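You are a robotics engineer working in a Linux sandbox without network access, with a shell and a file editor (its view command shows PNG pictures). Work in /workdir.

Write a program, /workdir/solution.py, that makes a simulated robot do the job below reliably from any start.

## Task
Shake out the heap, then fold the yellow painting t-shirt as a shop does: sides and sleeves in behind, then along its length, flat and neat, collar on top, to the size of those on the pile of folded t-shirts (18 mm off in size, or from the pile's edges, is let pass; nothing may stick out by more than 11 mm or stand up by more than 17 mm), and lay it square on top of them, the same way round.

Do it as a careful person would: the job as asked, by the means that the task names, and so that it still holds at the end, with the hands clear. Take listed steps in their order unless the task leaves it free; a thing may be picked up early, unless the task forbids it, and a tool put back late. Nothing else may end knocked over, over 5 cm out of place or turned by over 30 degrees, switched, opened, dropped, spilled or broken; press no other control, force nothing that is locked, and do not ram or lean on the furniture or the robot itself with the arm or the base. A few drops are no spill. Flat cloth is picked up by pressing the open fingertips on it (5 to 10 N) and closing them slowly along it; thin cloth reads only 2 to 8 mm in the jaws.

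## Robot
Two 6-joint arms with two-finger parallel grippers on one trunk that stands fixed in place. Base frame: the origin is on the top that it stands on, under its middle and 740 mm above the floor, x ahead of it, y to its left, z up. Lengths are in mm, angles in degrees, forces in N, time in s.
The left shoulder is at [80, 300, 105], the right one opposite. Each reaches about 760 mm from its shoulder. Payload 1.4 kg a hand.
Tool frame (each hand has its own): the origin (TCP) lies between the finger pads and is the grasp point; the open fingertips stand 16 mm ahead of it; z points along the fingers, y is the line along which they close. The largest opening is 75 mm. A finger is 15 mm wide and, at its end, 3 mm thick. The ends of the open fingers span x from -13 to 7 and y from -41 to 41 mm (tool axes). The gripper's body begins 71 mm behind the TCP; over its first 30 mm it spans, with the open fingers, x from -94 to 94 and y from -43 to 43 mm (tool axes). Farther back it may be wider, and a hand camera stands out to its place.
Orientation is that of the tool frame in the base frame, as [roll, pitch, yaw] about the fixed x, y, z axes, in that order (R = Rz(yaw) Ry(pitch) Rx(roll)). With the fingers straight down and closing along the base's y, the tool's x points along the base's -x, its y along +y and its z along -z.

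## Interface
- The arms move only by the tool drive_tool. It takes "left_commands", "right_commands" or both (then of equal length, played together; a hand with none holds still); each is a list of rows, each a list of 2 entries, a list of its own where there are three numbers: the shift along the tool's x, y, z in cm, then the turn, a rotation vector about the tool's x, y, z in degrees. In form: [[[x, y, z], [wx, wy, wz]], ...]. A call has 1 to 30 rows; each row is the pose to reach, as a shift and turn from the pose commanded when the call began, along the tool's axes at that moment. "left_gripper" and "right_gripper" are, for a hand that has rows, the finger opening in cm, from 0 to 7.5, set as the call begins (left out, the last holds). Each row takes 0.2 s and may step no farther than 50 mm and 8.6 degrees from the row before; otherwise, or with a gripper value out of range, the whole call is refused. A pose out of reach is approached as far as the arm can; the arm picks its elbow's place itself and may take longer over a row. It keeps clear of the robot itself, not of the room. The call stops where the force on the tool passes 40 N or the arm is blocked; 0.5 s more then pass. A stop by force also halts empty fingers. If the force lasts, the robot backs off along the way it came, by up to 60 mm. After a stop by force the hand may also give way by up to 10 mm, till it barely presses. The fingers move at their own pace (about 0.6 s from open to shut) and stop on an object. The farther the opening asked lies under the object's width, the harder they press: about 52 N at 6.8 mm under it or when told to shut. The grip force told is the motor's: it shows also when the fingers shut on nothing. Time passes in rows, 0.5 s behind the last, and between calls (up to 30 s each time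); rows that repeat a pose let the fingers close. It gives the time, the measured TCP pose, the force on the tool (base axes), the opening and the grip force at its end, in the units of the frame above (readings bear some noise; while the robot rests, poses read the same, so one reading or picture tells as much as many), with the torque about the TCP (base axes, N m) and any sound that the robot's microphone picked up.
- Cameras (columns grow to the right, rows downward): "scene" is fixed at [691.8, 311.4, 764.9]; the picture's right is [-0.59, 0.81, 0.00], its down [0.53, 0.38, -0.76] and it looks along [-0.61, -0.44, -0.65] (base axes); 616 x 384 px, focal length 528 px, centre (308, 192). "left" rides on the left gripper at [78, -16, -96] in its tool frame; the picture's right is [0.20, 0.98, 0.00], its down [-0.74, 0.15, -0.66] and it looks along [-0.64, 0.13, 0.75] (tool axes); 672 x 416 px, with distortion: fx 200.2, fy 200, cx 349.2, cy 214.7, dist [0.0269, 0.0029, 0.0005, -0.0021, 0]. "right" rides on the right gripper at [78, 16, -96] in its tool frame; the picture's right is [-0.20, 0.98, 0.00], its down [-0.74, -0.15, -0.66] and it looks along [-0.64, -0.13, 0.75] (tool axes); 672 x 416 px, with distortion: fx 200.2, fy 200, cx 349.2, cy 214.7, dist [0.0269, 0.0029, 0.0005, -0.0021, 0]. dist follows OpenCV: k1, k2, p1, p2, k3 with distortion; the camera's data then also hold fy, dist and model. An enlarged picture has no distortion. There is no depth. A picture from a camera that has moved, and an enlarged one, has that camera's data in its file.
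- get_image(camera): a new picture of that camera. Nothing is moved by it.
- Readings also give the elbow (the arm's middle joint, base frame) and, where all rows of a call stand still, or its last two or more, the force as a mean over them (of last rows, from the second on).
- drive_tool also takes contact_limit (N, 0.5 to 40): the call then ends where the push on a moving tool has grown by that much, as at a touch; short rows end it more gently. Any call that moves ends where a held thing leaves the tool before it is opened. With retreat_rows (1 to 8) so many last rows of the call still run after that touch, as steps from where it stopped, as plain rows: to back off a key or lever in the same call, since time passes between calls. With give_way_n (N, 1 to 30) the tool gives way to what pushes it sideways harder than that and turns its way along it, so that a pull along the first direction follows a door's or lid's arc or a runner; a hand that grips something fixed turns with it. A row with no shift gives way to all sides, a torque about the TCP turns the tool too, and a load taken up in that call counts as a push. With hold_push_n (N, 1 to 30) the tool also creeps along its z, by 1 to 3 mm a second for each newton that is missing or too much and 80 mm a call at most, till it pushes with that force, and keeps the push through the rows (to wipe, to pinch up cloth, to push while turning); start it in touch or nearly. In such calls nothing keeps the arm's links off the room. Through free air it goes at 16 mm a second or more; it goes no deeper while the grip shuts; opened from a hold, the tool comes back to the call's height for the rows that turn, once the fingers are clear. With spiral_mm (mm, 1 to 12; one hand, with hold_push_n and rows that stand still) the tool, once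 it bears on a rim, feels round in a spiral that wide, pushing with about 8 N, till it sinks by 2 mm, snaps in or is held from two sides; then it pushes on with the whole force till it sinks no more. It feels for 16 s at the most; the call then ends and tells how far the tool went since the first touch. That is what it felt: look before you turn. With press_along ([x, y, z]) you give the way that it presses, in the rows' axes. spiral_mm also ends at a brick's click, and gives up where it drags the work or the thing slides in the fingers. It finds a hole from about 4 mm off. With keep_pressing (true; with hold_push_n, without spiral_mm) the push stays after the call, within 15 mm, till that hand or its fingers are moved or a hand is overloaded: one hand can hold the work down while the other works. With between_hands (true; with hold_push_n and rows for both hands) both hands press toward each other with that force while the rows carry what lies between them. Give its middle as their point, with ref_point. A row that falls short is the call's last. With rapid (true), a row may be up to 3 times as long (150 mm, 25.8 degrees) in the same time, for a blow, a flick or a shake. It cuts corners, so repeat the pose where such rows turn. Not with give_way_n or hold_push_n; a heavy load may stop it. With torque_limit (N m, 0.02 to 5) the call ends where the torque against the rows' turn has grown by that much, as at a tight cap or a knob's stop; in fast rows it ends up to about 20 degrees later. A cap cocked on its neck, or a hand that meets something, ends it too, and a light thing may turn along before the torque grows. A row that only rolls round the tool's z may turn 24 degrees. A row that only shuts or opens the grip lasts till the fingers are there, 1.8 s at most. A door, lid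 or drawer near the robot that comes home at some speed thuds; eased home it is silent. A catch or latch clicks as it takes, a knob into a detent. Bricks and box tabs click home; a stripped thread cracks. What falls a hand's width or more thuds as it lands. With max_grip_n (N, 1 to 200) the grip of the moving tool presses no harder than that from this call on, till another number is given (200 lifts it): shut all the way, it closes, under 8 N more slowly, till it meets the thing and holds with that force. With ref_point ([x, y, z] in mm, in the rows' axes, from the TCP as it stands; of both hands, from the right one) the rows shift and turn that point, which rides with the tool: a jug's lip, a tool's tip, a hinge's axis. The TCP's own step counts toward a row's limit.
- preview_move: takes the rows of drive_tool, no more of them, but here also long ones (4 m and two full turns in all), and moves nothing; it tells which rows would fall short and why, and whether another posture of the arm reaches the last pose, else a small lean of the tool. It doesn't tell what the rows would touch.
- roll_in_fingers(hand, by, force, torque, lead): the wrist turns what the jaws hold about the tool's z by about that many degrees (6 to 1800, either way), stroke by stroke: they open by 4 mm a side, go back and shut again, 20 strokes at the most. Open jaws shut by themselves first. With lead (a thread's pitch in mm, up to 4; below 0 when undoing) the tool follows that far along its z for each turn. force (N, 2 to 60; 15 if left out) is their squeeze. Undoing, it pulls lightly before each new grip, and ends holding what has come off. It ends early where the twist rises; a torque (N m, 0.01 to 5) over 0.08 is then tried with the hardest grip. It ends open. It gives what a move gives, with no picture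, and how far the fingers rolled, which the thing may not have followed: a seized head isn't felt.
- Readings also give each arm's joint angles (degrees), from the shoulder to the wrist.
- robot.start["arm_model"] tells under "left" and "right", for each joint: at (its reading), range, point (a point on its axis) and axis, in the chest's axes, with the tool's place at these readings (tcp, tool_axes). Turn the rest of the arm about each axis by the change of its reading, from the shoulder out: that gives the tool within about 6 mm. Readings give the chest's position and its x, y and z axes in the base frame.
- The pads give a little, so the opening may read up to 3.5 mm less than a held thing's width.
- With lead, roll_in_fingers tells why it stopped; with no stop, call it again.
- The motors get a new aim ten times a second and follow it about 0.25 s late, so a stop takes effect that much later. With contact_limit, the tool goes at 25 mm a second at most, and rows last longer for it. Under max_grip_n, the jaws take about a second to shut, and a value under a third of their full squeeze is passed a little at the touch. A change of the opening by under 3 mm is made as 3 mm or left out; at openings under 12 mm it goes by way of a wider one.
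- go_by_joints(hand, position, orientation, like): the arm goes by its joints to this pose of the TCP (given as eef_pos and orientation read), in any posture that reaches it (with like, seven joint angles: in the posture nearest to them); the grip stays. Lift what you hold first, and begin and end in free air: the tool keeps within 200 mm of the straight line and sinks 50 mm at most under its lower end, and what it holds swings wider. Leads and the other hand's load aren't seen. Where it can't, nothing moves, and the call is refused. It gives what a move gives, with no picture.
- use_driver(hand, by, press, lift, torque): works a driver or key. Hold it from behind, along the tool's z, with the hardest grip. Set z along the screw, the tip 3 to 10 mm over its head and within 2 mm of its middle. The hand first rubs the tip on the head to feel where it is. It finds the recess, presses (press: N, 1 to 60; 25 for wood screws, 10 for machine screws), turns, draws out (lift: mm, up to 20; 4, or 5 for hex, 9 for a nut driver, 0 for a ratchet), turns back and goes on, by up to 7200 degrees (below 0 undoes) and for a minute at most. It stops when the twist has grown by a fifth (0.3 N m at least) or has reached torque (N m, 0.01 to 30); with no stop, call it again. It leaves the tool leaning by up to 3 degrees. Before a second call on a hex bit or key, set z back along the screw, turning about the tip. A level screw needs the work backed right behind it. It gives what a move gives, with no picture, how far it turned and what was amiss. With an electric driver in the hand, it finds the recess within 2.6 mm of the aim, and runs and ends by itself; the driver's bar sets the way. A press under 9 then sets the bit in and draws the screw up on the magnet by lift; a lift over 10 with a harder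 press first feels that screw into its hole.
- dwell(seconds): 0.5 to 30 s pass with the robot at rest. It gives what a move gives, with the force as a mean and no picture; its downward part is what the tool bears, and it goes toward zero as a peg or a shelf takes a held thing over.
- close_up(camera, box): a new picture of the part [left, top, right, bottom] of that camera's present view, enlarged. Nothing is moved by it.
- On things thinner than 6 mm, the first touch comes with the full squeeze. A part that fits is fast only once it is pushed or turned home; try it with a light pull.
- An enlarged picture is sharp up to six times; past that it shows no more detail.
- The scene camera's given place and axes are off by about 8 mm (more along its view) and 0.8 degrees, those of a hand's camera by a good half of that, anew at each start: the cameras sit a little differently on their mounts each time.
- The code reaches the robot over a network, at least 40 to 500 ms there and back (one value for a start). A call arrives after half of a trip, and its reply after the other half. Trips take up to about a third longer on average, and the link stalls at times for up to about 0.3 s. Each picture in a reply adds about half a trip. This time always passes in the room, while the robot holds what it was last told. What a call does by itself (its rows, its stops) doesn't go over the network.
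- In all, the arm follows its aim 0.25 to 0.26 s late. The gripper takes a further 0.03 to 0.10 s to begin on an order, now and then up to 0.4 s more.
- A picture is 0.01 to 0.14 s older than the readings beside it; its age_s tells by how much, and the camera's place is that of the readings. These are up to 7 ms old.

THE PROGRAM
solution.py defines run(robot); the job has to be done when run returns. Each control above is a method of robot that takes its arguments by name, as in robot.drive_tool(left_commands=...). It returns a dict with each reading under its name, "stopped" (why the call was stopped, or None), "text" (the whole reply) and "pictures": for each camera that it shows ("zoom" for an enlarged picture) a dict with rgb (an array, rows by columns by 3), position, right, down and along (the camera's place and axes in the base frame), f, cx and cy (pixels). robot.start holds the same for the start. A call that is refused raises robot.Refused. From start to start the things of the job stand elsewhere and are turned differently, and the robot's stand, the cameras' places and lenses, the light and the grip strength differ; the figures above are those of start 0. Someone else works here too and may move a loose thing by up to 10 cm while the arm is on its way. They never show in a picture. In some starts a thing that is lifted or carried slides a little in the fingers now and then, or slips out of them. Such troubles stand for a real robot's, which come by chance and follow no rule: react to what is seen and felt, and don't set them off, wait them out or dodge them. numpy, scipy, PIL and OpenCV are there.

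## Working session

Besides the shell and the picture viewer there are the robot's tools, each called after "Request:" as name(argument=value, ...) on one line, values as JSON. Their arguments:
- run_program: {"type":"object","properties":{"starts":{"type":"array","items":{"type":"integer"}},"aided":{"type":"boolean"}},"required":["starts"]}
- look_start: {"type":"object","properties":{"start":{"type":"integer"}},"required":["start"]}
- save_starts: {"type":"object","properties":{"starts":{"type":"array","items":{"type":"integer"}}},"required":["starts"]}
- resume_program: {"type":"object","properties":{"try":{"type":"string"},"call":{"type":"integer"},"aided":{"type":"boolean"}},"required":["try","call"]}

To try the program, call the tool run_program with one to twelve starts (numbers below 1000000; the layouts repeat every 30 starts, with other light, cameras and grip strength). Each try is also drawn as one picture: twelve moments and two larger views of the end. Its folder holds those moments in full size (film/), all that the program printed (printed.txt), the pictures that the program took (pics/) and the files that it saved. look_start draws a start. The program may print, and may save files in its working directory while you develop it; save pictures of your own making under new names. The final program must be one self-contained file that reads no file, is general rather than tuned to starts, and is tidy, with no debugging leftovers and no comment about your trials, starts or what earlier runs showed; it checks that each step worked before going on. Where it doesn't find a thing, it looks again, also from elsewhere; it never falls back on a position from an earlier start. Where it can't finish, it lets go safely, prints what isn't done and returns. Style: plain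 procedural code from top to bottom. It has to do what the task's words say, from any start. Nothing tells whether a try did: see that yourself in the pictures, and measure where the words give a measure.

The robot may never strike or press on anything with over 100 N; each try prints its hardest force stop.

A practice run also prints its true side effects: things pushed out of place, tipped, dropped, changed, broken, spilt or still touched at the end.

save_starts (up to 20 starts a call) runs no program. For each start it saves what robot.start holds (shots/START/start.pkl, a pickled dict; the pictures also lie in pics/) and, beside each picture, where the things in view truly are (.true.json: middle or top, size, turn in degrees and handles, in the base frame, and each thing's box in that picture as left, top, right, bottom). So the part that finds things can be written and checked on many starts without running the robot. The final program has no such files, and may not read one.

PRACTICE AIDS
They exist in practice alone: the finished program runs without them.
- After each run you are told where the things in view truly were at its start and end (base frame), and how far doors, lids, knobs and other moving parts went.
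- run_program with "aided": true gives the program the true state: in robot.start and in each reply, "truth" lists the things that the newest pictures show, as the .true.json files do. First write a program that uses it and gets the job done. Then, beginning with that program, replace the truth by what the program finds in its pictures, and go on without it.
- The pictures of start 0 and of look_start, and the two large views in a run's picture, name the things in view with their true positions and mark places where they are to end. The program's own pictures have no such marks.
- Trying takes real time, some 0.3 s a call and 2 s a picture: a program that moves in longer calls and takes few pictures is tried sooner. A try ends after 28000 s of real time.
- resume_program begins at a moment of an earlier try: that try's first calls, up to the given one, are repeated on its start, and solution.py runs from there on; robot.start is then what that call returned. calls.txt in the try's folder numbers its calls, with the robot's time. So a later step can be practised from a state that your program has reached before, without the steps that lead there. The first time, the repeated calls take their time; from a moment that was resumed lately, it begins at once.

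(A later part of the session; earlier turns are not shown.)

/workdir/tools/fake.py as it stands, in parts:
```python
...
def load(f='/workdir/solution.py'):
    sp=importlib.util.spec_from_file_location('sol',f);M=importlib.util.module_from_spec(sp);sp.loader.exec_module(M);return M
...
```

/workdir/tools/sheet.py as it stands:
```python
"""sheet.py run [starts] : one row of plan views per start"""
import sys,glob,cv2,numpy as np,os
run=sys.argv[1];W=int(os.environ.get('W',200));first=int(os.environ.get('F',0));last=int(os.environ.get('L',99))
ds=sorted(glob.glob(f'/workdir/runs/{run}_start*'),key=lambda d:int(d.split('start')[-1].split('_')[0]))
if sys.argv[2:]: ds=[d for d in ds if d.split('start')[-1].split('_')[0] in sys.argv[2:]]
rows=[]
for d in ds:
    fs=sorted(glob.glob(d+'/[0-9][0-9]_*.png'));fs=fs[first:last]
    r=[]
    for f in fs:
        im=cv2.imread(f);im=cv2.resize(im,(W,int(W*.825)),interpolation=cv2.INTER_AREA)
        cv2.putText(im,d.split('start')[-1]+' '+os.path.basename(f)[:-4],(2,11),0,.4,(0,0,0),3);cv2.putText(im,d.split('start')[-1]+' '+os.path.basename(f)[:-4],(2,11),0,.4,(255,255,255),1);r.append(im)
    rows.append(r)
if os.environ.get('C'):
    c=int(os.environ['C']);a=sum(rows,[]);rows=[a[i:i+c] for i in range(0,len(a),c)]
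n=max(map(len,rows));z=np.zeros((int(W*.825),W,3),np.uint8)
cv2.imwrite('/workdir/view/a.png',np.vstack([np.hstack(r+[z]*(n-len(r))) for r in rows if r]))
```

Request:
run_program(starts=[12,13,14,15,16,17,18,19,20,21,22,23], aided=true)

```text
start 12: the program ran to its end; ended at 243 s after 138 calls; force stops 0; side effects: none; picture: runs/010_start12/film.png
truly, at the start (base frame, mm): yellow painting t-shirt middle [245.0, 61.0, 35.0], its own corners (two of the hem, then the upper outer ends) [[250.0, 142.0, 2.0], [268.0, 66.0, 1.0], [147.0, 44.0, 1.0], [318.0, 122.0, 3.0]], the middle of its top edge [192.0, -30.0, 2.0], 17% lying open; folded red t-shirt middle [330.0, 361.0, 31.0], turned 79.0 degrees; folded blue t-shirt middle [321.0, 365.0, 10.0], turned 76.0 degrees
truly, at the end (base frame, mm): yellow painting t-shirt middle [309.0, -34.0, 20.0], its own corners (two of the hem, then the upper outer ends) [[325.0, -311.0, 14.0], [243.0, 3.0, 43.0], [241.0, 40.0, 1.0], [343.0, -19.0, 7.0]], the middle of its top edge [402.0, 98.0, 7.0], 31% lying open; folded red t-shirt middle [330.0, 361.0, 31.0], turned 79.0 degrees; folded blue t-shirt middle [321.0, 365.0, 10.0], turned 76.0 degrees

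start 13: the program ran to its end; ended at 287 s after 152 calls; force stops 1, the hardest at 40 N; side effects: none; picture: runs/010_start13/film.png
truly, at the start (base frame, mm): yellow painting t-shirt middle [225.0, 79.0, 35.0], its own corners (two of the hem, then the upper outer ends) [[220.0, -2.0, 2.0], [202.0, 74.0, 1.0], [323.0, 96.0, 1.0], [152.0, 18.0, 3.0]], the middle of its top edge [278.0, 170.0, 2.0], 17% lying open; folded red t-shirt middle [368.0, 339.0, 31.0], turned 77.0 degrees; folded blue t-shirt middle [358.0, 341.0, 10.0], turned 75.0 degrees
truly, at the end (base frame, mm): yellow painting t-shirt middle [439.0, -17.0, 8.0], its own corners (two of the hem, then the upper outer ends) [[253.0, 137.0, 2.0], [244.0, -185.0, 12.0], [511.0, -273.0, 1.0], [478.0, 199.0, 21.0]], the middle of its top edge [419.0, -17.0, 7.0], 62% lying open; folded red t-shirt middle [368.0, 339.0, 31.0], turned 77.0 degrees; folded blue t-shirt middle [358.0, 341.0, 10.0], turned 75.0 degrees

start 14: the program ran to its end; ended at 179 s after 123 calls; force stops 1, the hardest at 72 N; side effects: none; picture: runs/010_start14/film.png
truly, at the start (base frame, mm): yellow painting t-shirt middle [245.0, 61.0, 35.0], its own corners (two of the hem, then the upper outer ends) [[250.0, 142.0, 2.0], [268.0, 66.0, 1.0], [147.0, 44.0, 1.0], [318.0, 122.0, 3.0]], the middle of its top edge [192.0, -30.0, 2.0], 17% lying open; folded red t-shirt middle [336.0, 415.0, 31.0], turned 93.0 degrees; folded blue t-shirt middle [325.0, 409.0, 10.0], turned 91.0 degrees
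truly, at the end (base frame, mm): yellow painting t-shirt middle [374.0, -110.0, 11.0], its own corners (two of the hem, then the upper outer ends) [[193.0, -44.0, 23.0], [141.0, -192.0, 23.0], [441.0, -101.0, 9.0], [462.0, -66.0, 25.0]], the middle of its top edge [474.0, -182.0, 12.0], 47% lying open; folded red t-shirt middle [336.0, 415.0, 31.0], turned 93.0 degrees; folded blue t-shirt middle [325.0, 409.0, 10.0], turned 91.0 degrees

start 15: the program ran to its end; ended at 240 s after 140 calls; force stops 1, the hardest at 72 N; side effects: none; picture: runs/010_start15/film.png
truly, at the start (base frame, mm): yellow painting t-shirt middle [225.0, 79.0, 35.0], its own corners (two of the hem, then the upper outer ends) [[220.0, -2.0, 2.0], [202.0, 74.0, 1.0], [323.0, 96.0, 1.0], [152.0, 18.0, 3.0]], the middle of its top edge [278.0, 170.0, 2.0], 17% lying open; folded red t-shirt middle [329.0, 342.0, 31.0], turned 117.0 degrees; folded blue t-shirt middle [322.0, 334.0, 10.0], turned 114.0 degrees
truly, at the end (base frame, mm): yellow painting t-shirt middle [309.0, 327.0, 65.0], its own corners (two of the hem, then the upper outer ends) [[313.0, 211.0, 31.0], [312.0, 198.0, 5.0], [270.0, 300.0, 57.0], [177.0, 360.0, 27.0]], the middle of its top edge [406.0, 379.0, 62.0], 22% lying open; folded red t-shirt middle [329.0, 342.0, 31.0], turned 117.0 degrees; folded blue t-shirt middle [322.0, 334.0, 10.0], turned 114.0 degrees

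start 16: the program ran to its end; ended at 286 s after 150 calls; force stops 0; side effects: none; picture: runs/010_start16/film.png
truly, at the start (base frame, mm): yellow painting t-shirt middle [245.0, 61.0, 35.0], its own corners (two of the hem, then the upper outer ends) [[250.0, 142.0, 2.0], [268.0, 66.0, 1.0], [147.0, 44.0, 1.0], [318.0, 122.0, 3.0]], the middle of its top edge [192.0, -30.0, 2.0], 17% lying open; folded red t-shirt middle [325.0, 445.0, 31.0], turned 74.0 degrees; folded blue t-shirt middle [316.0, 446.0, 10.0], turned 71.0 degrees
truly, at the end (base frame, mm): yellow painting t-shirt middle [375.0, -41.0, 5.0], its own corners (two of the hem, then the upper outer ends) [[121.0, 89.0, 7.0], [137.0, -201.0, 2.0], [535.0, -197.0, 9.0], [505.0, 179.0, 14.0]], the middle of its top edge [580.0, -47.0, -40.0], 81% lying open; folded blue t-shirt middle [316.0, 446.0, 10.0], turned 71.0 degrees; folded red t-shirt middle [325.0, 445.0, 31.0], turned 74.0 degrees

start 17: the program ran to its end; ended at 261 s after 150 calls; force stops 0; side effects: none; picture: runs/010_start17/film.png
truly, at the start (base frame, mm): yellow painting t-shirt middle [225.0, 79.0, 35.0], its own corners (two of the hem, then the upper outer ends) [[220.0, -2.0, 2.0], [202.0, 74.0, 1.0], [323.0, 96.0, 1.0], [152.0, 18.0, 3.0]], the middle of its top edge [278.0, 170.0, 2.0], 17% lying open; folded red t-shirt middle [357.0, 429.0, 31.0], turned 94.0 degrees; folded blue t-shirt middle [345.0, 421.0, 10.0], turned 92.0 degrees
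truly, at the end (base frame, mm): yellow painting t-shirt middle [452.0, -11.0, 9.0], its own corners (two of the hem, then the upper outer ends) [[367.0, -105.0, 5.0], [500.0, -300.0, 2.0], [283.0, -60.0, 1.0], [464.0, 107.0, 18.0]], the middle of its top edge [404.0, 176.0, 2.0], 53% lying open; folded red t-shirt middle [357.0, 429.0, 31.0], turned 94.0 degrees; folded blue t-shirt middle [345.0, 421.0, 10.0], turned 92.0 degrees

start 18: the program ran to its end; ended at 290 s after 146 calls; force stops 0; side effects: none; picture: runs/010_start18/film.png
truly, at the start (base frame, mm): yellow painting t-shirt middle [245.0, 61.0, 35.0], its own corners (two of the hem, then the upper outer ends) [[250.0, 142.0, 2.0], [268.0, 66.0, 1.0], [147.0, 44.0, 1.0], [318.0, 122.0, 3.0]], the middle of its top edge [192.0, -30.0, 2.0], 17% lying open; folded red t-shirt middle [343.0, 411.0, 31.0], turned 83.0 degrees; folded blue t-shirt middle [334.0, 415.0, 10.0], turned 80.0 degrees
truly, at the end (base frame, mm): yellow painting t-shirt middle [392.0, -17.0, 10.0], its own corners (two of the hem, then the upper outer ends) [[500.0, -224.0, 11.0], [275.0, -251.0, 2.0], [289.0, 39.0, 1.0], [452.0, 160.0, 11.0]], the middle of its top edge [381.0, 149.0, 29.0], 67% lying open; folded red t-shirt middle [343.0, 411.0, 31.0], turned 83.0 degrees; folded blue t-shirt middle [334.0, 415.0, 10.0], turned 80.0 degrees

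start 19: the program ran to its end; ended at 228 s after 124 calls; force stops 1, the hardest at 64 N; side effects: none; picture: runs/010_start19/film.png
truly, at the start (base frame, mm): yellow painting t-shirt middle [245.0, 61.0, 35.0], its own corners (two of the hem, then the upper outer ends) [[250.0, 142.0, 2.0], [268.0, 66.0, 1.0], [147.0, 44.0, 1.0], [318.0, 122.0, 3.0]], the middle of its top edge [192.0, -30.0, 2.0], 17% lying open; folded red t-shirt middle [339.0, 429.0, 31.0], turned 84.0 degrees; folded blue t-shirt middle [329.0, 431.0, 10.0], turned 82.0 degrees
truly, at the end (base frame, mm): yellow painting t-shirt middle [335.0, 434.0, 67.0], its own corners (two of the hem, then the upper outer ends) [[312.0, 363.0, 45.0], [270.0, 331.0, 50.0], [396.0, 426.0, 70.0], [245.0, 483.0, 57.0]], the middle of its top edge [296.0, 415.0, 104.0], 21% lying open; folded red t-shirt middle [339.0, 429.0, 31.0], turned 84.0 degrees; folded blue t-shirt middle [329.0, 431.0, 10.0], turned 82.0 degrees

start 20: the program ran to its end; ended at 268 s after 150 calls; force stops 0; side effects: none; picture: runs/010_start20/film.png
truly, at the start (base frame, mm): yellow painting t-shirt middle [245.0, 61.0, 35.0], its own corners (two of the hem, then the upper outer ends) [[250.0, 142.0, 2.0], [268.0, 66.0, 1.0], [147.0, 44.0, 1.0], [318.0, 122.0, 3.0]], the middle of its top edge [192.0, -30.0, 2.0], 17% lying open; folded red t-shirt middle [378.0, 331.0, 31.0], turned 86.0 degrees; folded blue t-shirt middle [368.0, 331.0, 10.0], turned 84.0 degrees
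truly, at the end (base frame, mm): yellow painting t-shirt middle [425.0, -23.0, 7.0], its own corners (two of the hem, then the upper outer ends) [[326.0, 15.0, 17.0], [538.0, 229.0, 2.0], [235.0, 103.0, 1.0], [506.0, -310.0, 11.0]], the middle of its top edge [331.0, -158.0, 3.0], 57% lying open; folded red t-shirt middle [378.0, 331.0, 31.0], turned 86.0 degrees; folded blue t-shirt middle [368.0, 331.0, 10.0], turned 84.0 degrees

start 21: the program ran to its end; ended at 175 s after 100 calls; force stops 6, the hardest at 40 N; side effects: none; picture: runs/010_start21/film.png
truly, at the start (base frame, mm): yellow painting t-shirt middle [225.0, 79.0, 35.0], its own corners (two of the hem, then the upper outer ends) [[220.0, -2.0, 2.0], [202.0, 74.0, 1.0], [323.0, 96.0, 1.0], [152.0, 18.0, 3.0]], the middle of its top edge [278.0, 170.0, 2.0], 17% lying open; folded red t-shirt middle [379.0, 379.0, 31.0], turned 79.0 degrees; folded blue t-shirt middle [370.0, 383.0, 10.0], turned 76.0 degrees
truly, at the end (base frame, mm): yellow painting t-shirt middle [445.0, 25.0, 8.0], its own corners (two of the hem, then the upper outer ends) [[362.0, 245.0, 2.0], [344.0, -37.0, 1.0], [524.0, -241.0, 1.0], [335.0, 193.0, 12.0]], the middle of its top edge [379.0, -64.0, 8.0], 49% lying open; folded red t-shirt middle [382.0, 344.0, 31.0], turned 84.0 degrees; folded blue t-shirt middle [373.0, 355.0, 10.0], turned 80.0 degrees

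start 22: the program ran to its end; ended at 234 s after 154 calls; force stops 0; side effects: none; picture: runs/010_start22/film.png
truly, at the start (base frame, mm): yellow painting t-shirt middle [225.0, 79.0, 35.0], its own corners (two of the hem, then the upper outer ends) [[220.0, -2.0, 2.0], [202.0, 74.0, 1.0], [323.0, 96.0, 1.0], [152.0, 18.0, 3.0]], the middle of its top edge [278.0, 170.0, 2.0], 17% lying open; folded red t-shirt middle [334.0, 450.0, 31.0], turned 69.0 degrees; folded blue t-shirt middle [324.0, 448.0, 10.0], turned 67.0 degrees
truly, at the end (base frame, mm): yellow painting t-shirt middle [442.0, -32.0, 10.0], its own corners (two of the hem, then the upper outer ends) [[334.0, -116.0, 9.0], [533.0, -281.0, 8.0], [292.0, -163.0, 2.0], [494.0, 213.0, 15.0]], the middle of its top edge [367.0, 104.0, 2.0], 48% lying open; folded red t-shirt middle [334.0, 450.0, 31.0], turned 69.0 degrees; folded blue t-shirt middle [324.0, 448.0, 10.0], turned 67.0 degrees

start 23: the program ran to its end; ended at 363 s after 206 calls; force stops 1, the hardest at 40 N; side effects: none; picture: runs/010_start23/film.png
truly, at the start (base frame, mm): yellow painting t-shirt middle [225.0, 79.0, 35.0], its own corners (two of the hem, then the upper outer ends) [[220.0, -2.0, 2.0], [202.0, 74.0, 1.0], [323.0, 96.0, 1.0], [152.0, 18.0, 3.0]], the middle of its top edge [278.0, 170.0, 2.0], 17% lying open; folded red t-shirt middle [359.0, 364.0, 31.0], turned 111.0 degrees; folded blue t-shirt middle [350.0, 353.0, 10.0], turned 108.0 degrees
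truly, at the end (base frame, mm): yellow painting t-shirt middle [339.0, 250.0, 49.0], its own corners (two of the hem, then the upper outer ends) [[210.0, 218.0, 4.0], [279.0, 110.0, 2.0], [276.0, 239.0, 32.0], [413.0, 276.0, 104.0]], the middle of its top edge [356.0, 334.0, 53.0], 24% lying open; folded red t-shirt middle [359.0, 364.0, 31.0], turned 111.0 degrees; folded blue t-shirt middle [350.0, 353.0, 10.0], turned 108.0 degrees
```

```bash
cd /workdir; W=180 L=10 python tools/sheet.py 010 12 13 14 15 16 17; cp view/a.png view/b.png;  W=180 L=10 python tools/sheet.py 010 18 19 20 21 22 23
```

```text
(no output)
```

View /workdir/view/b.png

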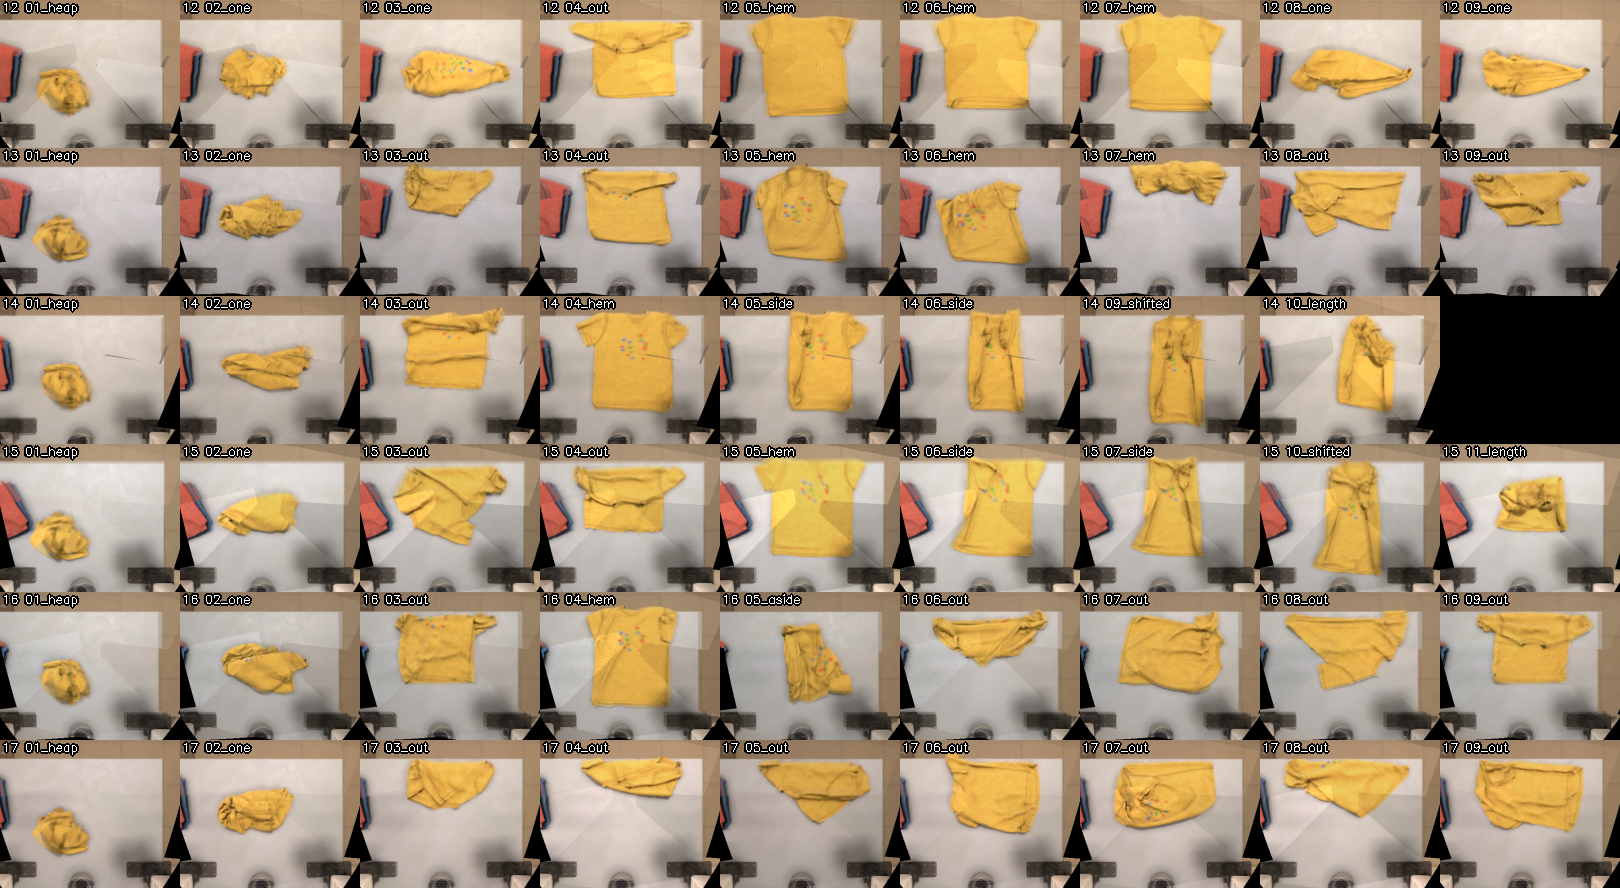

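View /workdir/view/a.png

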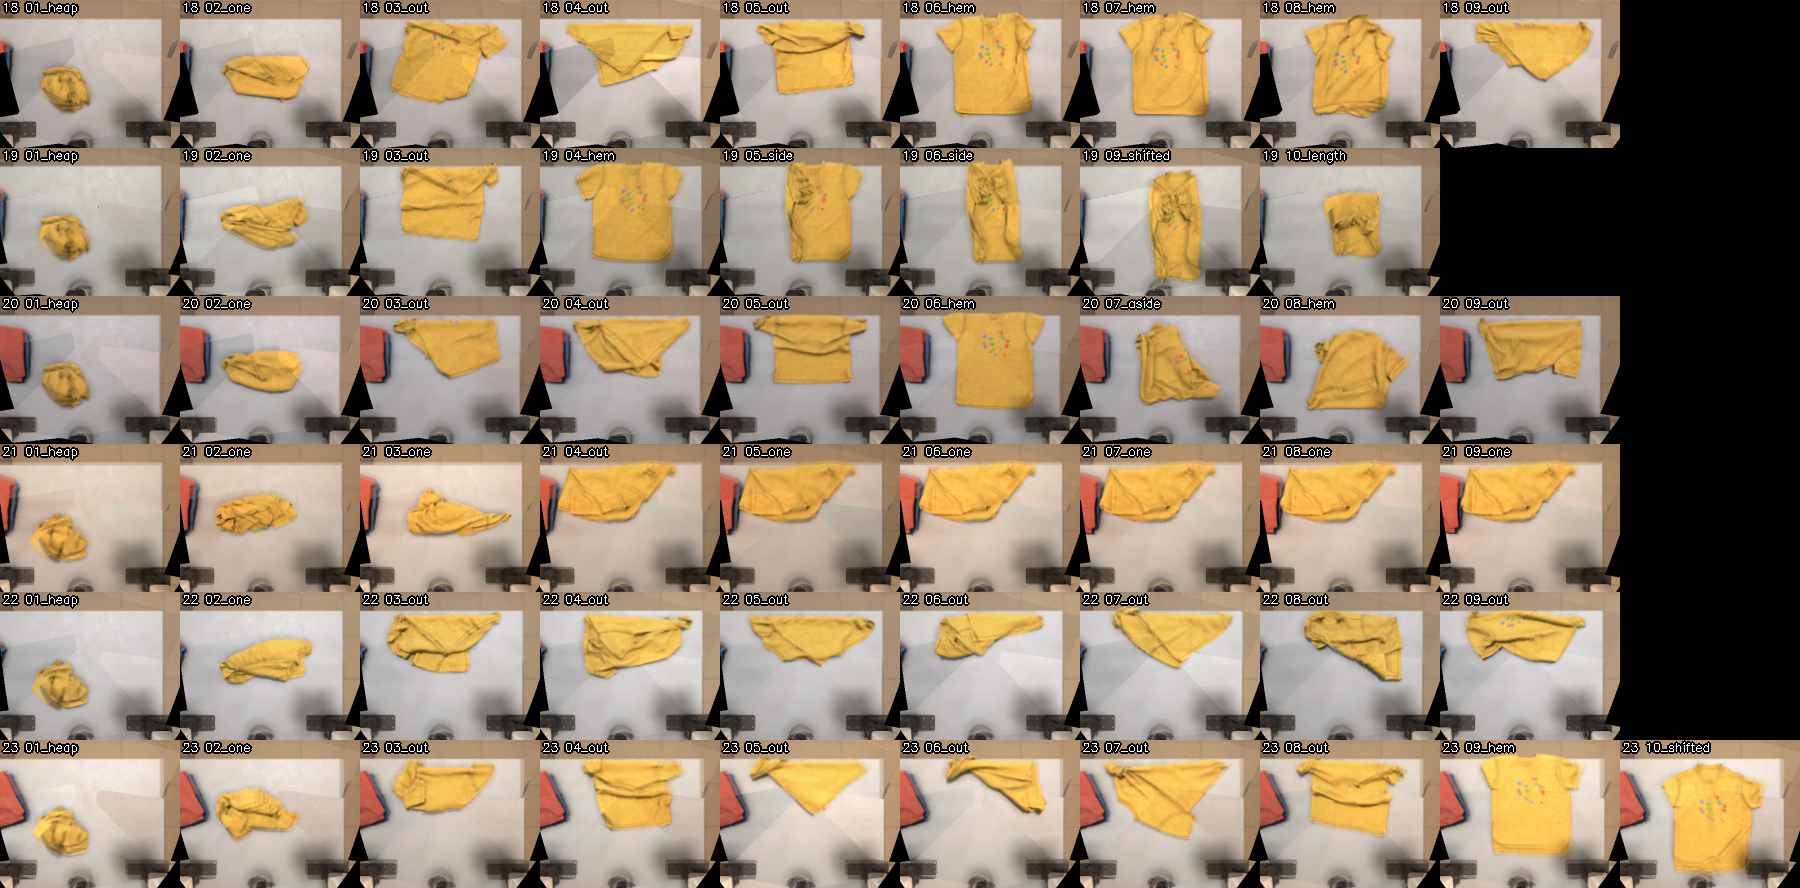

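```bash
cd /workdir; cat > tools/zz.py <<'E'
"""zz.py out cols width files... : raw pictures of zoom pkls side by side"""
import sys,pickle,cv2,numpy as np
out,cols,W=sys.argv[1],int(sys.argv[2]),int(sys.argv[3]);ims=[]
for f in sys.argv[4:]:
    if f.endswith('pkl'):
        p=pickle.load(open(f,'rb'))
        p=p if isinstance(p,dict) else p[0]
        p=p if isinstance(p,dict) else p[0]
        im=p['rgb'][...,::-1].copy()
    else: im=cv2.imread(f)
    im=cv2.resize(im,(W,int(W*.62)),interpolation=cv2.INTER_AREA)
    t=f.split('start')[-1][:-4]
    cv2.putText(im,t,(2,11),0,.4,(0,0,0),3);cv2.putText(im,t,(2,11),0,.4,(255,255,255),1);ims.append(im)
ims+=[0*ims[0]]*(-len(ims)%cols)
cv2.imwrite(out,np.vstack([np.hstack(ims[i:i+cols]) for i in range(0,len(ims),cols)]))
E
ls runs/010_start{14,15,19,23} | grep -E "zoom|pile|start"| tr '\n' ' '; for s in 14 15 19 23; do head -1 runs/010_start$s/log.txt; done; python tools/zz.py view/a.png 3 560 runs/010_start14/{07,11}_zoom*.pkl runs/010_start15/{08,12}_zoom*.pkl runs/010_start15/*pile.pkl runs/010_start19/{07,11}_zoom*.pkl runs/010_start19/*pile.pkl runs/010_start23/13_zoom*.pkl
```

```text
runs/010_start14: 07_zoomsides.pkl 08_zoomsides.pkl 11_zoomlength.pkl 12_zoomlength.pkl 13_pile.pkl runs/010_start15: 08_zoomsides.pkl 09_zoomsides.pkl 12_zoomlength.pkl 13_zoomlength.pkl 14_pile.pkl runs/010_start19: 07_zoomsides.pkl 08_zoomsides.pkl 11_zoomlength.pkl 12_zoomlength.pkl 13_pile.pkl runs/010_start23: 13_zoomsides.pkl 14_zoomsides.pkl 16_zoomlength.pkl 17_zoomlength.pkl 18_pile.pkl {'opening': 36, 'inset': 24, 'quick': 0, 'turn': False, 'small': 24, 'bite': 20, 'lean': 25, 'arc': 0.8, 'vs': 320, 'vh': 80, 'top': 15, 'tilt': 75, 'jaw': 0, 'order': 0}
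{'opening': 36, 'inset': 24, 'quick': 1, 'turn': False, 'small': 34, 'bite': 4, 'lean': 25, 'arc': 0.8, 'vs': 350, 'vh': 80, 'top': 35, 'tilt': 75, 'jaw': 90, 'order': 0}
{'opening': 36, 'inset': 24, 'quick': 1, 'turn': False, 'small': 34, 'bite': 12, 'lean': 50, 'arc': 0.8, 'vs': 320, 'vh': 80, 'top': 15, 'tilt': 75, 'jaw': 90, 'order': 1}
{'opening': 36, 'inset': 24, 'quick': 1, 'turn': False, 'small': 34, 'bite': 20, 'lean': 50, 'arc': 0.8, 'vs': 350, 'vh': 80, 'top': 35, 'tilt': 75, 'jaw': 90, 'order': 2}
```

View /workdir/view/a.png

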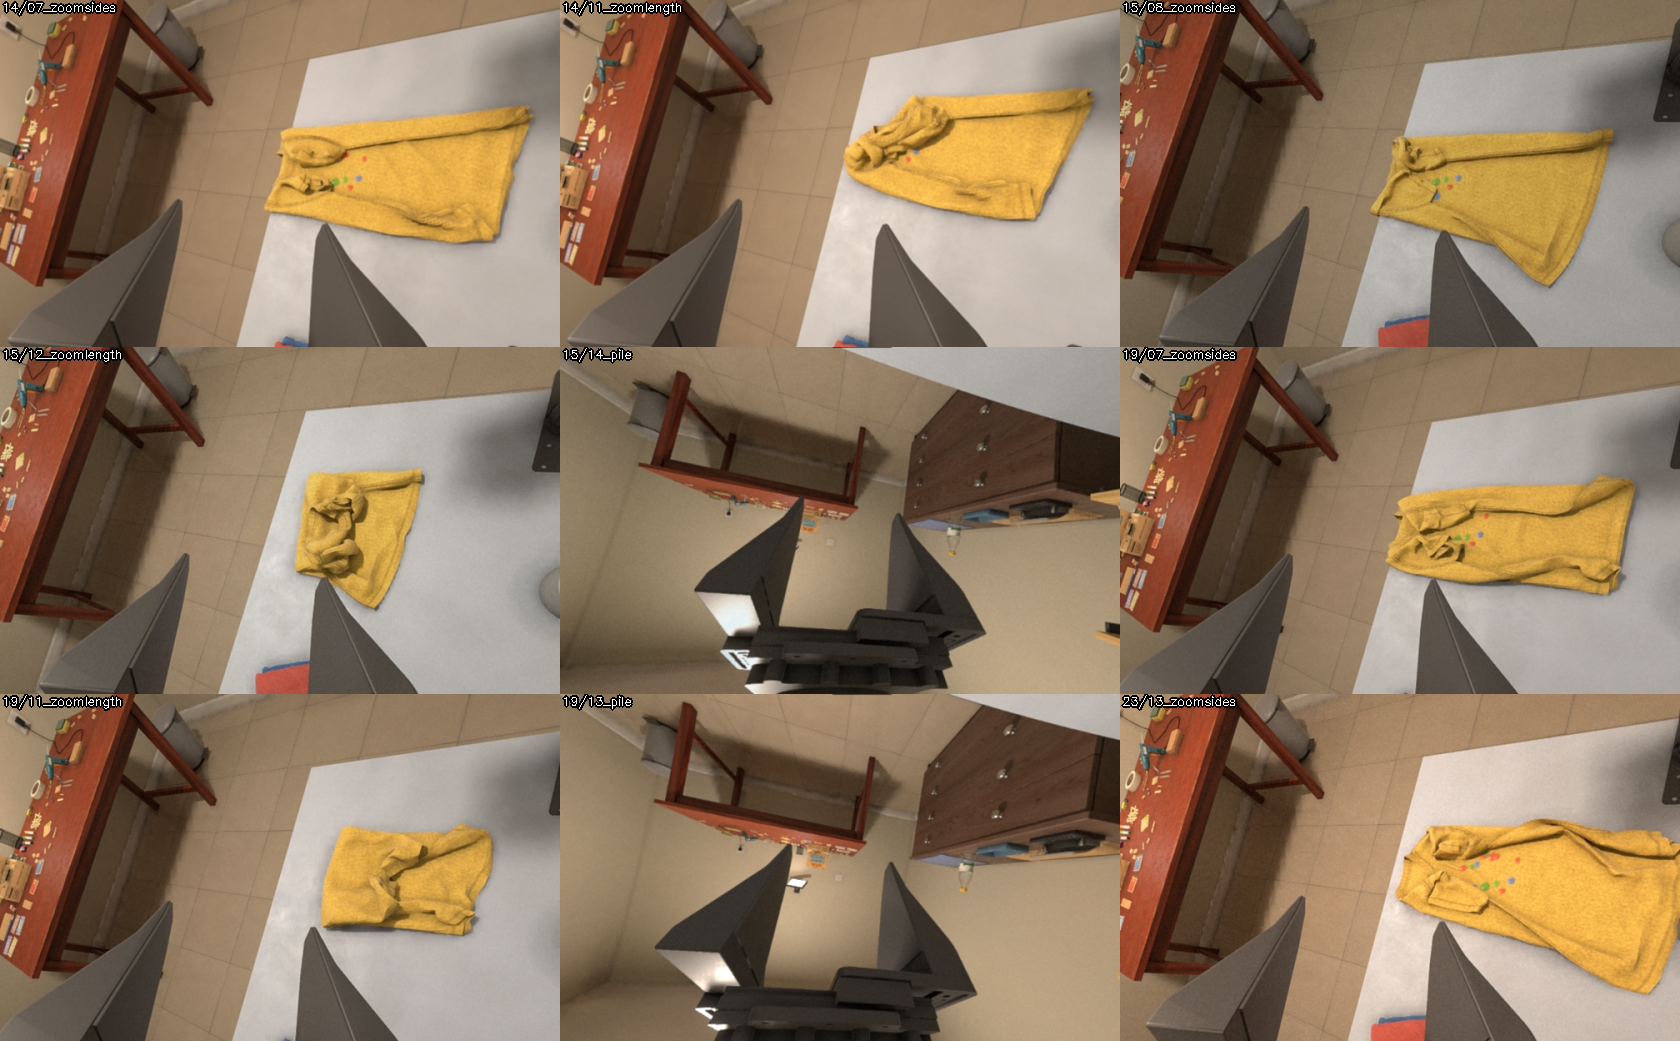

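```bash
cd /workdir; which gcc cc clang tcc g++ as ld rustc go; nproc; for s in 14 15 19; do echo == $s; awk '/^flip/{f=1} f' runs/010_start$s/log.txt | grep -vE "^(over|aside|overview|off|open) " | cut -c1-175; done
```

```text
2
== 14
flip left sleeve [459. 148.] 202 320
press t=88.8/890 | l [460 148  18] e[-1  0 -3]/0 tilt1 F[ 4 -1  7] o24.5 g1 c463 
shut t=90.0/904 | l [459 149  18] e[ 0  0 -3]/0 tilt1 F[ 4 -2  5] o2.0 g53 c463 
arc t=92.9/934 | l [452 -41  29] e[0 0 0]/1 tilt21 F[ 5 -4  1] o2.0 g53 c288 
flip left hem [219. 100.] 153 80
press t=98.7/971 | l [219 100  18] e[ 0  0 -3]/0 tilt1 F[ 0  1 11] o23.9 g0 c327 
shut t=99.7/980 | l [218  95  18] e[ 0  5 -3]/2 tilt2 F[ 2 -1 10] o1.6 g53 c326 
arc t=101.5/998 | l [218   4  28] e[0 0 0]/0 tilt21 F[-3  5  0] o1.6 g53 c201 
VIEW 5 side area 0.67
   T [[187, -8, 28], [139, -204, 11], [504, -285, 6], [475, -2, 38]] [568, -73, -42] 0.69 41.0
flip right sleeve [ 457. -255.] 202 320
press t=112.2/1031 | r [ 458 -255   18] e[-1  0 -3]/0 tilt3 F[4 1 8] o24.3 g0 c340 
shut t=113.7/1047 | r [ 457 -253   18] e[ 1 -2 -3]/1 tilt3 F[-2  0  7] o2.7 g53 c340 
arc t=116.5/1080 | r [454 -63  30] e[ 1  0 -1]/0 tilt24 F[6 4 2] o2.5 g53 c112 
flip right hem [ 218. -204.] 151 80
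press t=121.9/1117 | r [ 218 -204   16] e[-1  0 -1]/0 tilt3 F[1 2 6] o23.6 g0 c306 
shut t=122.9/1119 | r [ 218 -204   16] e[-1  0 -1]/0 tilt3 F[1 1 4] o0.0 g41 c305 
VIEW 6 side area 0.54
   T [[187, -8, 28], [138, -163, 24], [498, -97, 38], [476, -6, 38]] [571, -73, -41] 0.55 42.0
strip 347 -63 2 len 446 [(109, -107), (119, -121), (120, -117), (118, -118), (115, -116), (111, -117), (115, -103), (112, -103), (106, -102), (94, -106), (93, -106)]
press t=135.4/1156 | r [146 -71  19] e[ 0  0 -4]/0 tilt3 F[-1  3 16] o35.8 g0 c197 
shut t=136.6/1181 | r [153 -72  20] e[-7  1 -5]/2 tilt5 F[ 0  3 15] o3.2 g53 c198 
shift t=138.0/1216 | r [ 91 -71  22] e[-5  0 -2]/1 tilt3 F[1 0 1] o3.1 g53 c226 
      right hand out of reach, approached as far as the arm can: row 4 (row 4: the arm would meet the robot's body; short by 3.0 mm and 0.0 degrees)
VIEW 9 shifted area 0.58
   T [[130, -12, 28], [77, -159, 23], [439, -107, 38], [422, -15, 39]] [548, -84, 2] 0.58 42.0
strip 309 -73 -1 len 481 [(104, -106), (117, -107), (116, -104), (119, -117), (118, -114), (117, -113), (114, -112), (109, -95), (116, -94), (115, -95), (104, -94), (81, -91)]
press t=147.4/1281 | l [509   7  22] e[ 0 -1 -6]/0 tilt17 F[-7  4  4] o24.5 g0 | r [ 511 -160   18] e[ 2  0 -1]/1 tilt3 F[-5 -2 10] o24.1 g0 c88 
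shut t=148.8/1308 | l [510   6  21] e[-1  0 -4]/0 tilt17 F[-4  3  4] o0.0 g37 | r [ 509 -160   18] e[ 4  0 -1]/1 tilt2 F[-1 -1 10] o2.2 g49 c89 
held at 445.05830517245585 length 481.12521225186066
raise t=150.8/1337 | l [535   2 196] e[-1  0  0]/0 tilt46 F[-7  5 -4] o0.0 g37 | r [ 534 -160  186] e[ 0  1 11]/2 tilt46 F[5 2 2] o2.0 g48 c63 
      stops so far: 1, the hardest at 72 N stopped in row 10 (right hand): the force on the tool passed its limit at 72 N (the readings are from after the stop); the commanded
      stops so far: 1, the hardest at 72 N
      stops so far: 1, the hardest at 72 N
      stops so far: 1, the hardest at 72 N
VIEW 10 length area 0.45
   T [[193, -44, 23], [141, -192, 23], [438, -102, 8], [458, -64, 20]] [449, -175, 23] 0.45 57.0
strip 339 -119 -4 len 404 [(111, -122), (120, -117), (121, -116), (120, -115), (119, -113), (116, -113), (112, -99), (105, -88), (95, -33), (82, -8)]
      stops so far: 1, the hardest at 72 N
      stops so far: 1, the hardest at 72 N
press t=165.8/1414 | l [ 507 -130   30] e[ -5   4 -11]/2 tilt35 F[ 2 -3  9] o49.9 g0 c282 
      stops so far: 1, the hardest at 72 N
shut t=167.0/1425 | l [ 504 -127   21] e[-2  2 -3]/1 tilt33 F[-3  3  1] o0.0 g41 c283 
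      stops so far: 1, the hardest at 72 N
carry t=172.9/1440 | l [244 216 459] e[-43  70  -7]/38 tilt74 F[-1 -1  0] o0.0 g41 c410 
      left hand out of reach, approached as far as the arm can: row 25 (row 25: joint 4 at its end (1 is at the shoulder); short by 3.0 mm and 1.0 degrees) stops so far: 1, th
place t=174.4/1443 | l [234 240 451] e[-59 116 -44]/130 tilt86 F[0 1 1] o0.0 g41 c408 
      left hand out of reach, approached as far as the arm can: row 3 (row 3: joint 4 at its end (1 is at the shoulder); short by 11.0 mm and 6.0 degrees) stops so far: 1, the
      stops so far: 1, the hardest at 72 N
      stops so far: 1, the hardest at 72 N
 t=179.0/1448 | l [414 303 324] e[ 2 -3  2]/1 tilt45 F[2 1 3] o74.5 g0 c512 
      stops so far: 1, the hardest at 72 N
{'name': 'yellow painting t-shirt', 'centre': [374.0, -110.0, 11.0], 'corners': [[540.0, -50.0, 13.0], [170.0, 15.0, 2.0], [133.0, -210.0, 12.0], [516.0, -169.0, 10.0]], 'top_
== 15
flip left sleeve [485. 173.] 217 350
press t=137.2/1506 | l [485 175  18] e[ 0 -2 -3]/0 tilt2 F[ 5 -1  6] o33.6 g0 c489 
shut t=139.5/1523 | l [485 173  25] e[0 0 0]/1 tilt2 F[-8  2 -1] o2.5 g60 c489 
arc t=142.7/1549 | l [484 -44  30] e[ 0 -2 -1]/1 tilt26 F[ 6 -4  1] o2.5 g60 c309 
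flip left hem [217. 114.] 166 80
press t=148.5/1574 | l [218 114  18] e[-1  0 -3]/0 tilt2 F[ 1  1 10] o34.4 g0 c344 
shut t=150.8/1589 | l [217 113  25] e[0 1 0]/0 tilt2 F[ 2 -2  0] o0.0 g42 c342 
VIEW 6 side area 0.71
   T [[184, 126, 10], [149, -207, 2], [553, -235, 1], [519, -60, 26]] [566, -59, -65] 0.72 27.0
flip right sleeve [ 497. -250.] 206 350
press t=162.0/1617 | r [ 493 -251   20] e[ 4  0 -5]/1 tilt5 F[5 0 9] o34.4 g0 c349 
shut t=164.5/1639 | r [ 492 -250   27] e[ 5  0 -2]/1 tilt5 F[-6  0 -2] o2.5 g60 c348 
arc t=167.4/1662 | r [483 -52  33] e[ 4  2 -4]/0 tilt22 F[1 1 2] o2.5 g60 c127 
flip right hem [ 226. -220.] 169 80
press t=173.3/1684 | r [ 226 -221   17] e[ 1  1 -2]/0 tilt4 F[1 0 9] o33.4 g0 c332 
shut t=175.6/1686 | r [ 226 -221   25] e[1 1 0]/0 tilt4 F[-1  1 -2] o0.0 g41 c330 
VIEW 7 side area 0.56
   T [[183, 125, 10], [148, -157, 21], [522, -116, 27], [516, -58, 25]] [568, -64, -58] 0.56 55.0
strip 360 -36 -1 len 432 [(128, -146), (143, -139), (120, -138), (97, -139), (108, -137), (105, -132), (101, -123), (90, -120), (87, -115), (86, -112), (93, -103)]
press t=188.6/1703 | r [165 -32  20] e[ 1  0 -5]/0 tilt5 F[ 1  2 14] o35.9 g0 c161 
shut t=191.5/1729 | r [167 -32  25] e[-1  0  0]/0 tilt4 F[-2 -2  0] o3.0 g43 c158 
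shift t=193.2/1745 | r [ 88 -32  22] e[-2  0 -2]/1 tilt4 F[1 1 4] o3.0 g42 c192 
VIEW 10 shifted area 0.62
   T [[102, 118, 11], [69, -153, 20], [450, -115, 29], [438, -60, 24]] [551, -66, 2] 0.61 51.0
strip 308 -33 -1 len 494 [(113, -139), (137, -135), (116, -136), (94, -136), (91, -135), (89, -139), (102, -132), (100, -130), (96, -122), (89, -119), (77, -113), (66, -110)]
press t=203.1/1781 | l [470  49  21] e[ 0 -2 -4]/0 tilt4 F[-7  3  3] o34.4 g0 | r [ 518 -119   22] e[ 0  1 -5]/1 tilt7 F[-6 -2  5] o34.2 g0 c82 
shut t=206.1/1812 | l [471  47  28] e[ 0  1 -2]/1 tilt5 F[ 3 -2  0] o3.6 g60 | r [ 544 -106   36] e[-26 -12  -9]/7 tilt14 F[-10  -3  10] o3.4 g60 c73 
held at 433.635357418739 length 493.5143243422969
raise t=208.0/1831 | l [532  44 182] e[1 1 3]/0 tilt46 F[ 5 -3  2] o3.6 g60 | r [ 532 -116  181] e[2 0 4]/1 tilt48 F[4 2 0] o3.4 g60 c67 
      stops so far: 1, the hardest at 72 N stopped in row 9 (right hand): the force on the tool passed its limit at 72 N (the readings are from after the stop); the commanded 
      stops so far: 1, the hardest at 72 N
      stops so far: 1, the hardest at 72 N
      stops so far: 1, the hardest at 72 N
VIEW 11 length area 0.33
   T [[274, 102, 12], [259, -175, 21], [378, -83, 4], [342, -3, 5]] [447, -45, 41] 0.32 96.0
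strip 367 -47 -90 len 310 [(59, -95), (87, -105), (95, -111), (101, -111), (107, -111), (113, -113), (109, -111), (11, -107)]
      stops so far: 1, the hardest at 72 N
      stops so far: 1, the hardest at 72 N
press t=223.4/1913 | l [446 -44  26] e[-1 -1 -5]/1 tilt12 F[ 4 -3 10] o50.0 g0 c310 
      stops so far: 1, the hardest at 72 N
shut t=227.1/1959 | l [446 -45  31] e[-1  0  0]/1 tilt12 F[ 6 -5  1] o4.0 g60 c310 
      stops so far: 1, the hardest at 72 N
carry t=232.0/2007 | l [229 298 282] e[4 0 0]/0 tilt37 F[0 2 2] o3.6 g60 c486 
      stops so far: 1, the hardest at 72 N
place t=235.4/2042 | l [394 378  68] e[7 0 0]/2 tilt2 F[-5 -2  1] o3.6 g59 c526 
      stops so far: 1, the hardest at 72 N
      stops so far: 1, the hardest at 72 N
      stops so far: 1, the hardest at 72 N
 t=239.2/2067 | l [412 304 323] e[ 4 -4  3]/1 tilt44 F[ 0  1 -1] o74.9 g0 c512 
      stops so far: 1, the hardest at 72 N
{'name': 'yellow painting t-shirt', 'centre': [309.0, 327.0, 65.0], 'corners': [[406.0, 379.0, 62.0], [210.0, 402.0, 49.0], [194.0, 285.0, 38.0], [321.0, 192.0, 2.0]], 'top_z'
== 19
flip left hem [218. 106.] 160 80
press t=95.0/951 | l [217 106  19] e[ 1  0 -4]/0 tilt3 F[ 1  0 10] o33.9 g0 c330 
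shut t=102.3/1010 | l [218 105  24] e[0 1 0]/0 tilt2 F[-1  0  0] o2.9 g55 c329 
arc t=104.4/1029 | l [217  -1  31] e[ 2 -3 -2]/1 tilt27 F[-2  3  3] o2.9 g56 c179 
flip left sleeve [456. 158.] 202 320
press t=110.5/1061 | l [457 157  18] e[-1  1 -4]/0 tilt2 F[-3  1  7] o33.9 g0 c468 
shut t=117.4/1142 | l [457 157  25] e[-1  0  0]/0 tilt2 F[-5  1  0] o2.6 g16 c468 
arc t=120.2/1210 | l [454 -36  27] e[ 0  1 -1]/1 tilt38 F[2 1 0] o2.6 g15 c269 
VIEW 5 side area 0.65
   T [[159, 25, 22], [137, -206, 6], [515, -240, 1], [450, -26, 13]] [573, -58, -38] 0.66 40.0
flip right hem [ 230. -212.] 159 80
press t=135.9/1336 | r [ 229 -213   17] e[ 1  1 -2]/0 tilt1 F[3 1 9] o33.9 g0 c312 
shut t=138.3/1356 | r [ 230 -213   24] e[0 1 1]/1 tilt1 F[ 2  1 -1] o1.9 g56 c310 
arc t=140.4/1375 | r [ 224 -102   27] e[ 0  1 -1]/0 tilt40 F[-2 -4  0] o1.9 g56 c112 
flip right sleeve [ 471. -238.] 194 320
press t=146.0/1402 | r [ 470 -239   19] e[ 1  1 -4]/0 tilt2 F[ 5  0 10] o33.9 g0 c332 
shut t=148.2/1421 | r [ 470 -238   26] e[1 0 0]/0 tilt2 F[-1  0  0] o3.5 g56 c330 
arc t=151.1/1450 | r [458 -58  27] e[ 0  0 -2]/0 tilt44 F[-4 -5  0] o3.5 g56 c78 
VIEW 6 side area 0.49
   T [[152, 11, 21], [187, -183, 5], [486, -89, 15], [447, -11, 14]] [576, -59, -35] 0.52 39.0
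strip 355 -53 5 len 441 [(99, -104), (96, -96), (94, -103), (92, -107), (93, -108), (99, -112), (112, -106), (108, -107), (105, -105), (91, -102), (82, -98)]
press t=163.8/1490 | r [157 -71  19] e[-1  1 -4]/0 tilt1 F[-1  0 15] o36.5 g0 c186 
shut t=170.7/1544 | r [158 -72  24] e[-2  2  1]/1 tilt1 F[ 0  0 -2] o3.5 g17 c185 
shift t=172.2/1555 | r [ 89 -69  20] e[-3 -1  0]/1 tilt1 F[0 2 6] o3.5 g17 c220 
VIEW 9 shifted area 0.52
   T [[80, 3, 20], [99, -183, 4], [411, -106, 15], [374, -28, 13]] [525, -78, 4] 0.52 39.0
strip 292 -65 3 len 476 [(93, -95), (93, -87), (94, -93), (95, -99), (98, -107), (104, -109), (104, -111), (102, -111), (110, -100), (106, -98), (98, -96), (58, -90)]
press t=186.9/1610 | l [485  28  19] e[-1  1 -2]/0 tilt9 F[-8  4 -1] o34.6 g0 | r [ 503 -137   19] e[ 0  0 -2]/0 tilt3 F[-4 -1  2] o34.2 g0 c79 
shut t=189.7/1631 | l [486  26  28] e[-1  2 -1]/0 tilt10 F[ 6 -3  0] o2.6 g56 | r [ 504 -135   27] e[-1 -2  0]/1 tilt3 F[-6 -2 -1] o3.8 g56 c77 
held at 441.43517375397704 length 475.65149414407585
raise t=191.8/1648 | l [534  24 191] e[-1  1  2]/1 tilt45 F[-3  3 -2] o2.6 g56 | r [ 534 -132  194] e[ 0 -3 -1]/1 tilt46 F[7 3 2] o3.8 g56 c54 
      stops so far: 1, the hardest at 64 N stopped in row 9 (right hand): the force on the tool passed its limit at 64 N (the readings are from after the stop); the commanded 
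      stops so far: 1, the hardest at 64 N
      stops so far: 1, the hardest at 64 N
      stops so far: 1, the hardest at 64 N
VIEW 10 length area 0.31
   T [[187, 13, 15], [213, -182, 2], [364, -81, 10], [353, 5, 21]] [301, -64, 23] 0.32 78.0
strip 298 -51 1 len 274 [(77, -113), (81, -107), (82, -112), (79, -111), (88, -114), (121, -121), (96, -112)]
      stops so far: 1, the hardest at 64 N
      stops so far: 1, the hardest at 64 N
press t=206.5/1728 | l [400 -48  24] e[ 2  1 -4]/0 tilt4 F[0 1 8] o50.6 g1 c272 
      stops so far: 1, the hardest at 64 N
shut t=213.4/1803 | l [400 -50  30] e[1 3 1]/1 tilt4 F[ 1 -1  1] o4.2 g21 c270 
      stops so far: 1, the hardest at 64 N
carry t=219.4/1861 | l [209 432 328] e[1 3 0]/1 tilt43 F[1 0 1] o3.8 g19 c488 
      stops so far: 1, the hardest at 64 N
place t=223.3/1905 | l [437 415  73] e[ 7  3 -5]/2 tilt4 F[-6 -1  0] o3.8 g20 c530 
      stops so far: 1, the hardest at 64 N
      stops so far: 1, the hardest at 64 N
      stops so far: 1, the hardest at 64 N
 t=227.7/1939 | l [417 298 328] e[-1  3 -2]/1 tilt45 F[-1  0 -2] o74.6 g0 c512 
      stops so far: 1, the hardest at 64 N
{'name': 'yellow painting t-shirt', 'centre': [335.0, 434.0, 67.0], 'corners': [[456.0, 410.0, 55.0], [352.0, 536.0, 45.0], [180.0, 443.0, 28.0], [260.0, 331.0, 55.0]], 'top_zwhich: no gcc in (/usr/local/sbin:/usr/local/bin:/usr/sbin:/usr/bin:/sbin:/bin)
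which: no cc in (/usr/local/sbin:/usr/local/bin:/usr/sbin:/usr/bin:/sbin:/bin)
which: no clang in (/usr/local/sbin:/usr/local/bin:/usr/sbin:/usr/bin:/sbin:/bin)
which: no tcc in (/usr/local/sbin:/usr/local/bin:/usr/sbin:/usr/bin:/sbin:/bin)
which: no g++ in (/usr/local/sbin:/usr/local/bin:/usr/sbin:/usr/bin:/sbin:/bin)
which: no as in (/usr/local/sbin:/usr/local/bin:/usr/sbin:/usr/bin:/sbin:/bin)
which: no ld in (/usr/local/sbin:/usr/local/bin:/usr/sbin:/usr/bin:/sbin:/bin)
which: no rustc in (/usr/local/sbin:/usr/local/bin:/usr/sbin:/usr/bin:/sbin:/bin)
which: no go in (/usr/local/sbin:/usr/local/bin:/usr/sbin:/usr/bin:/sbin:/bin)
```

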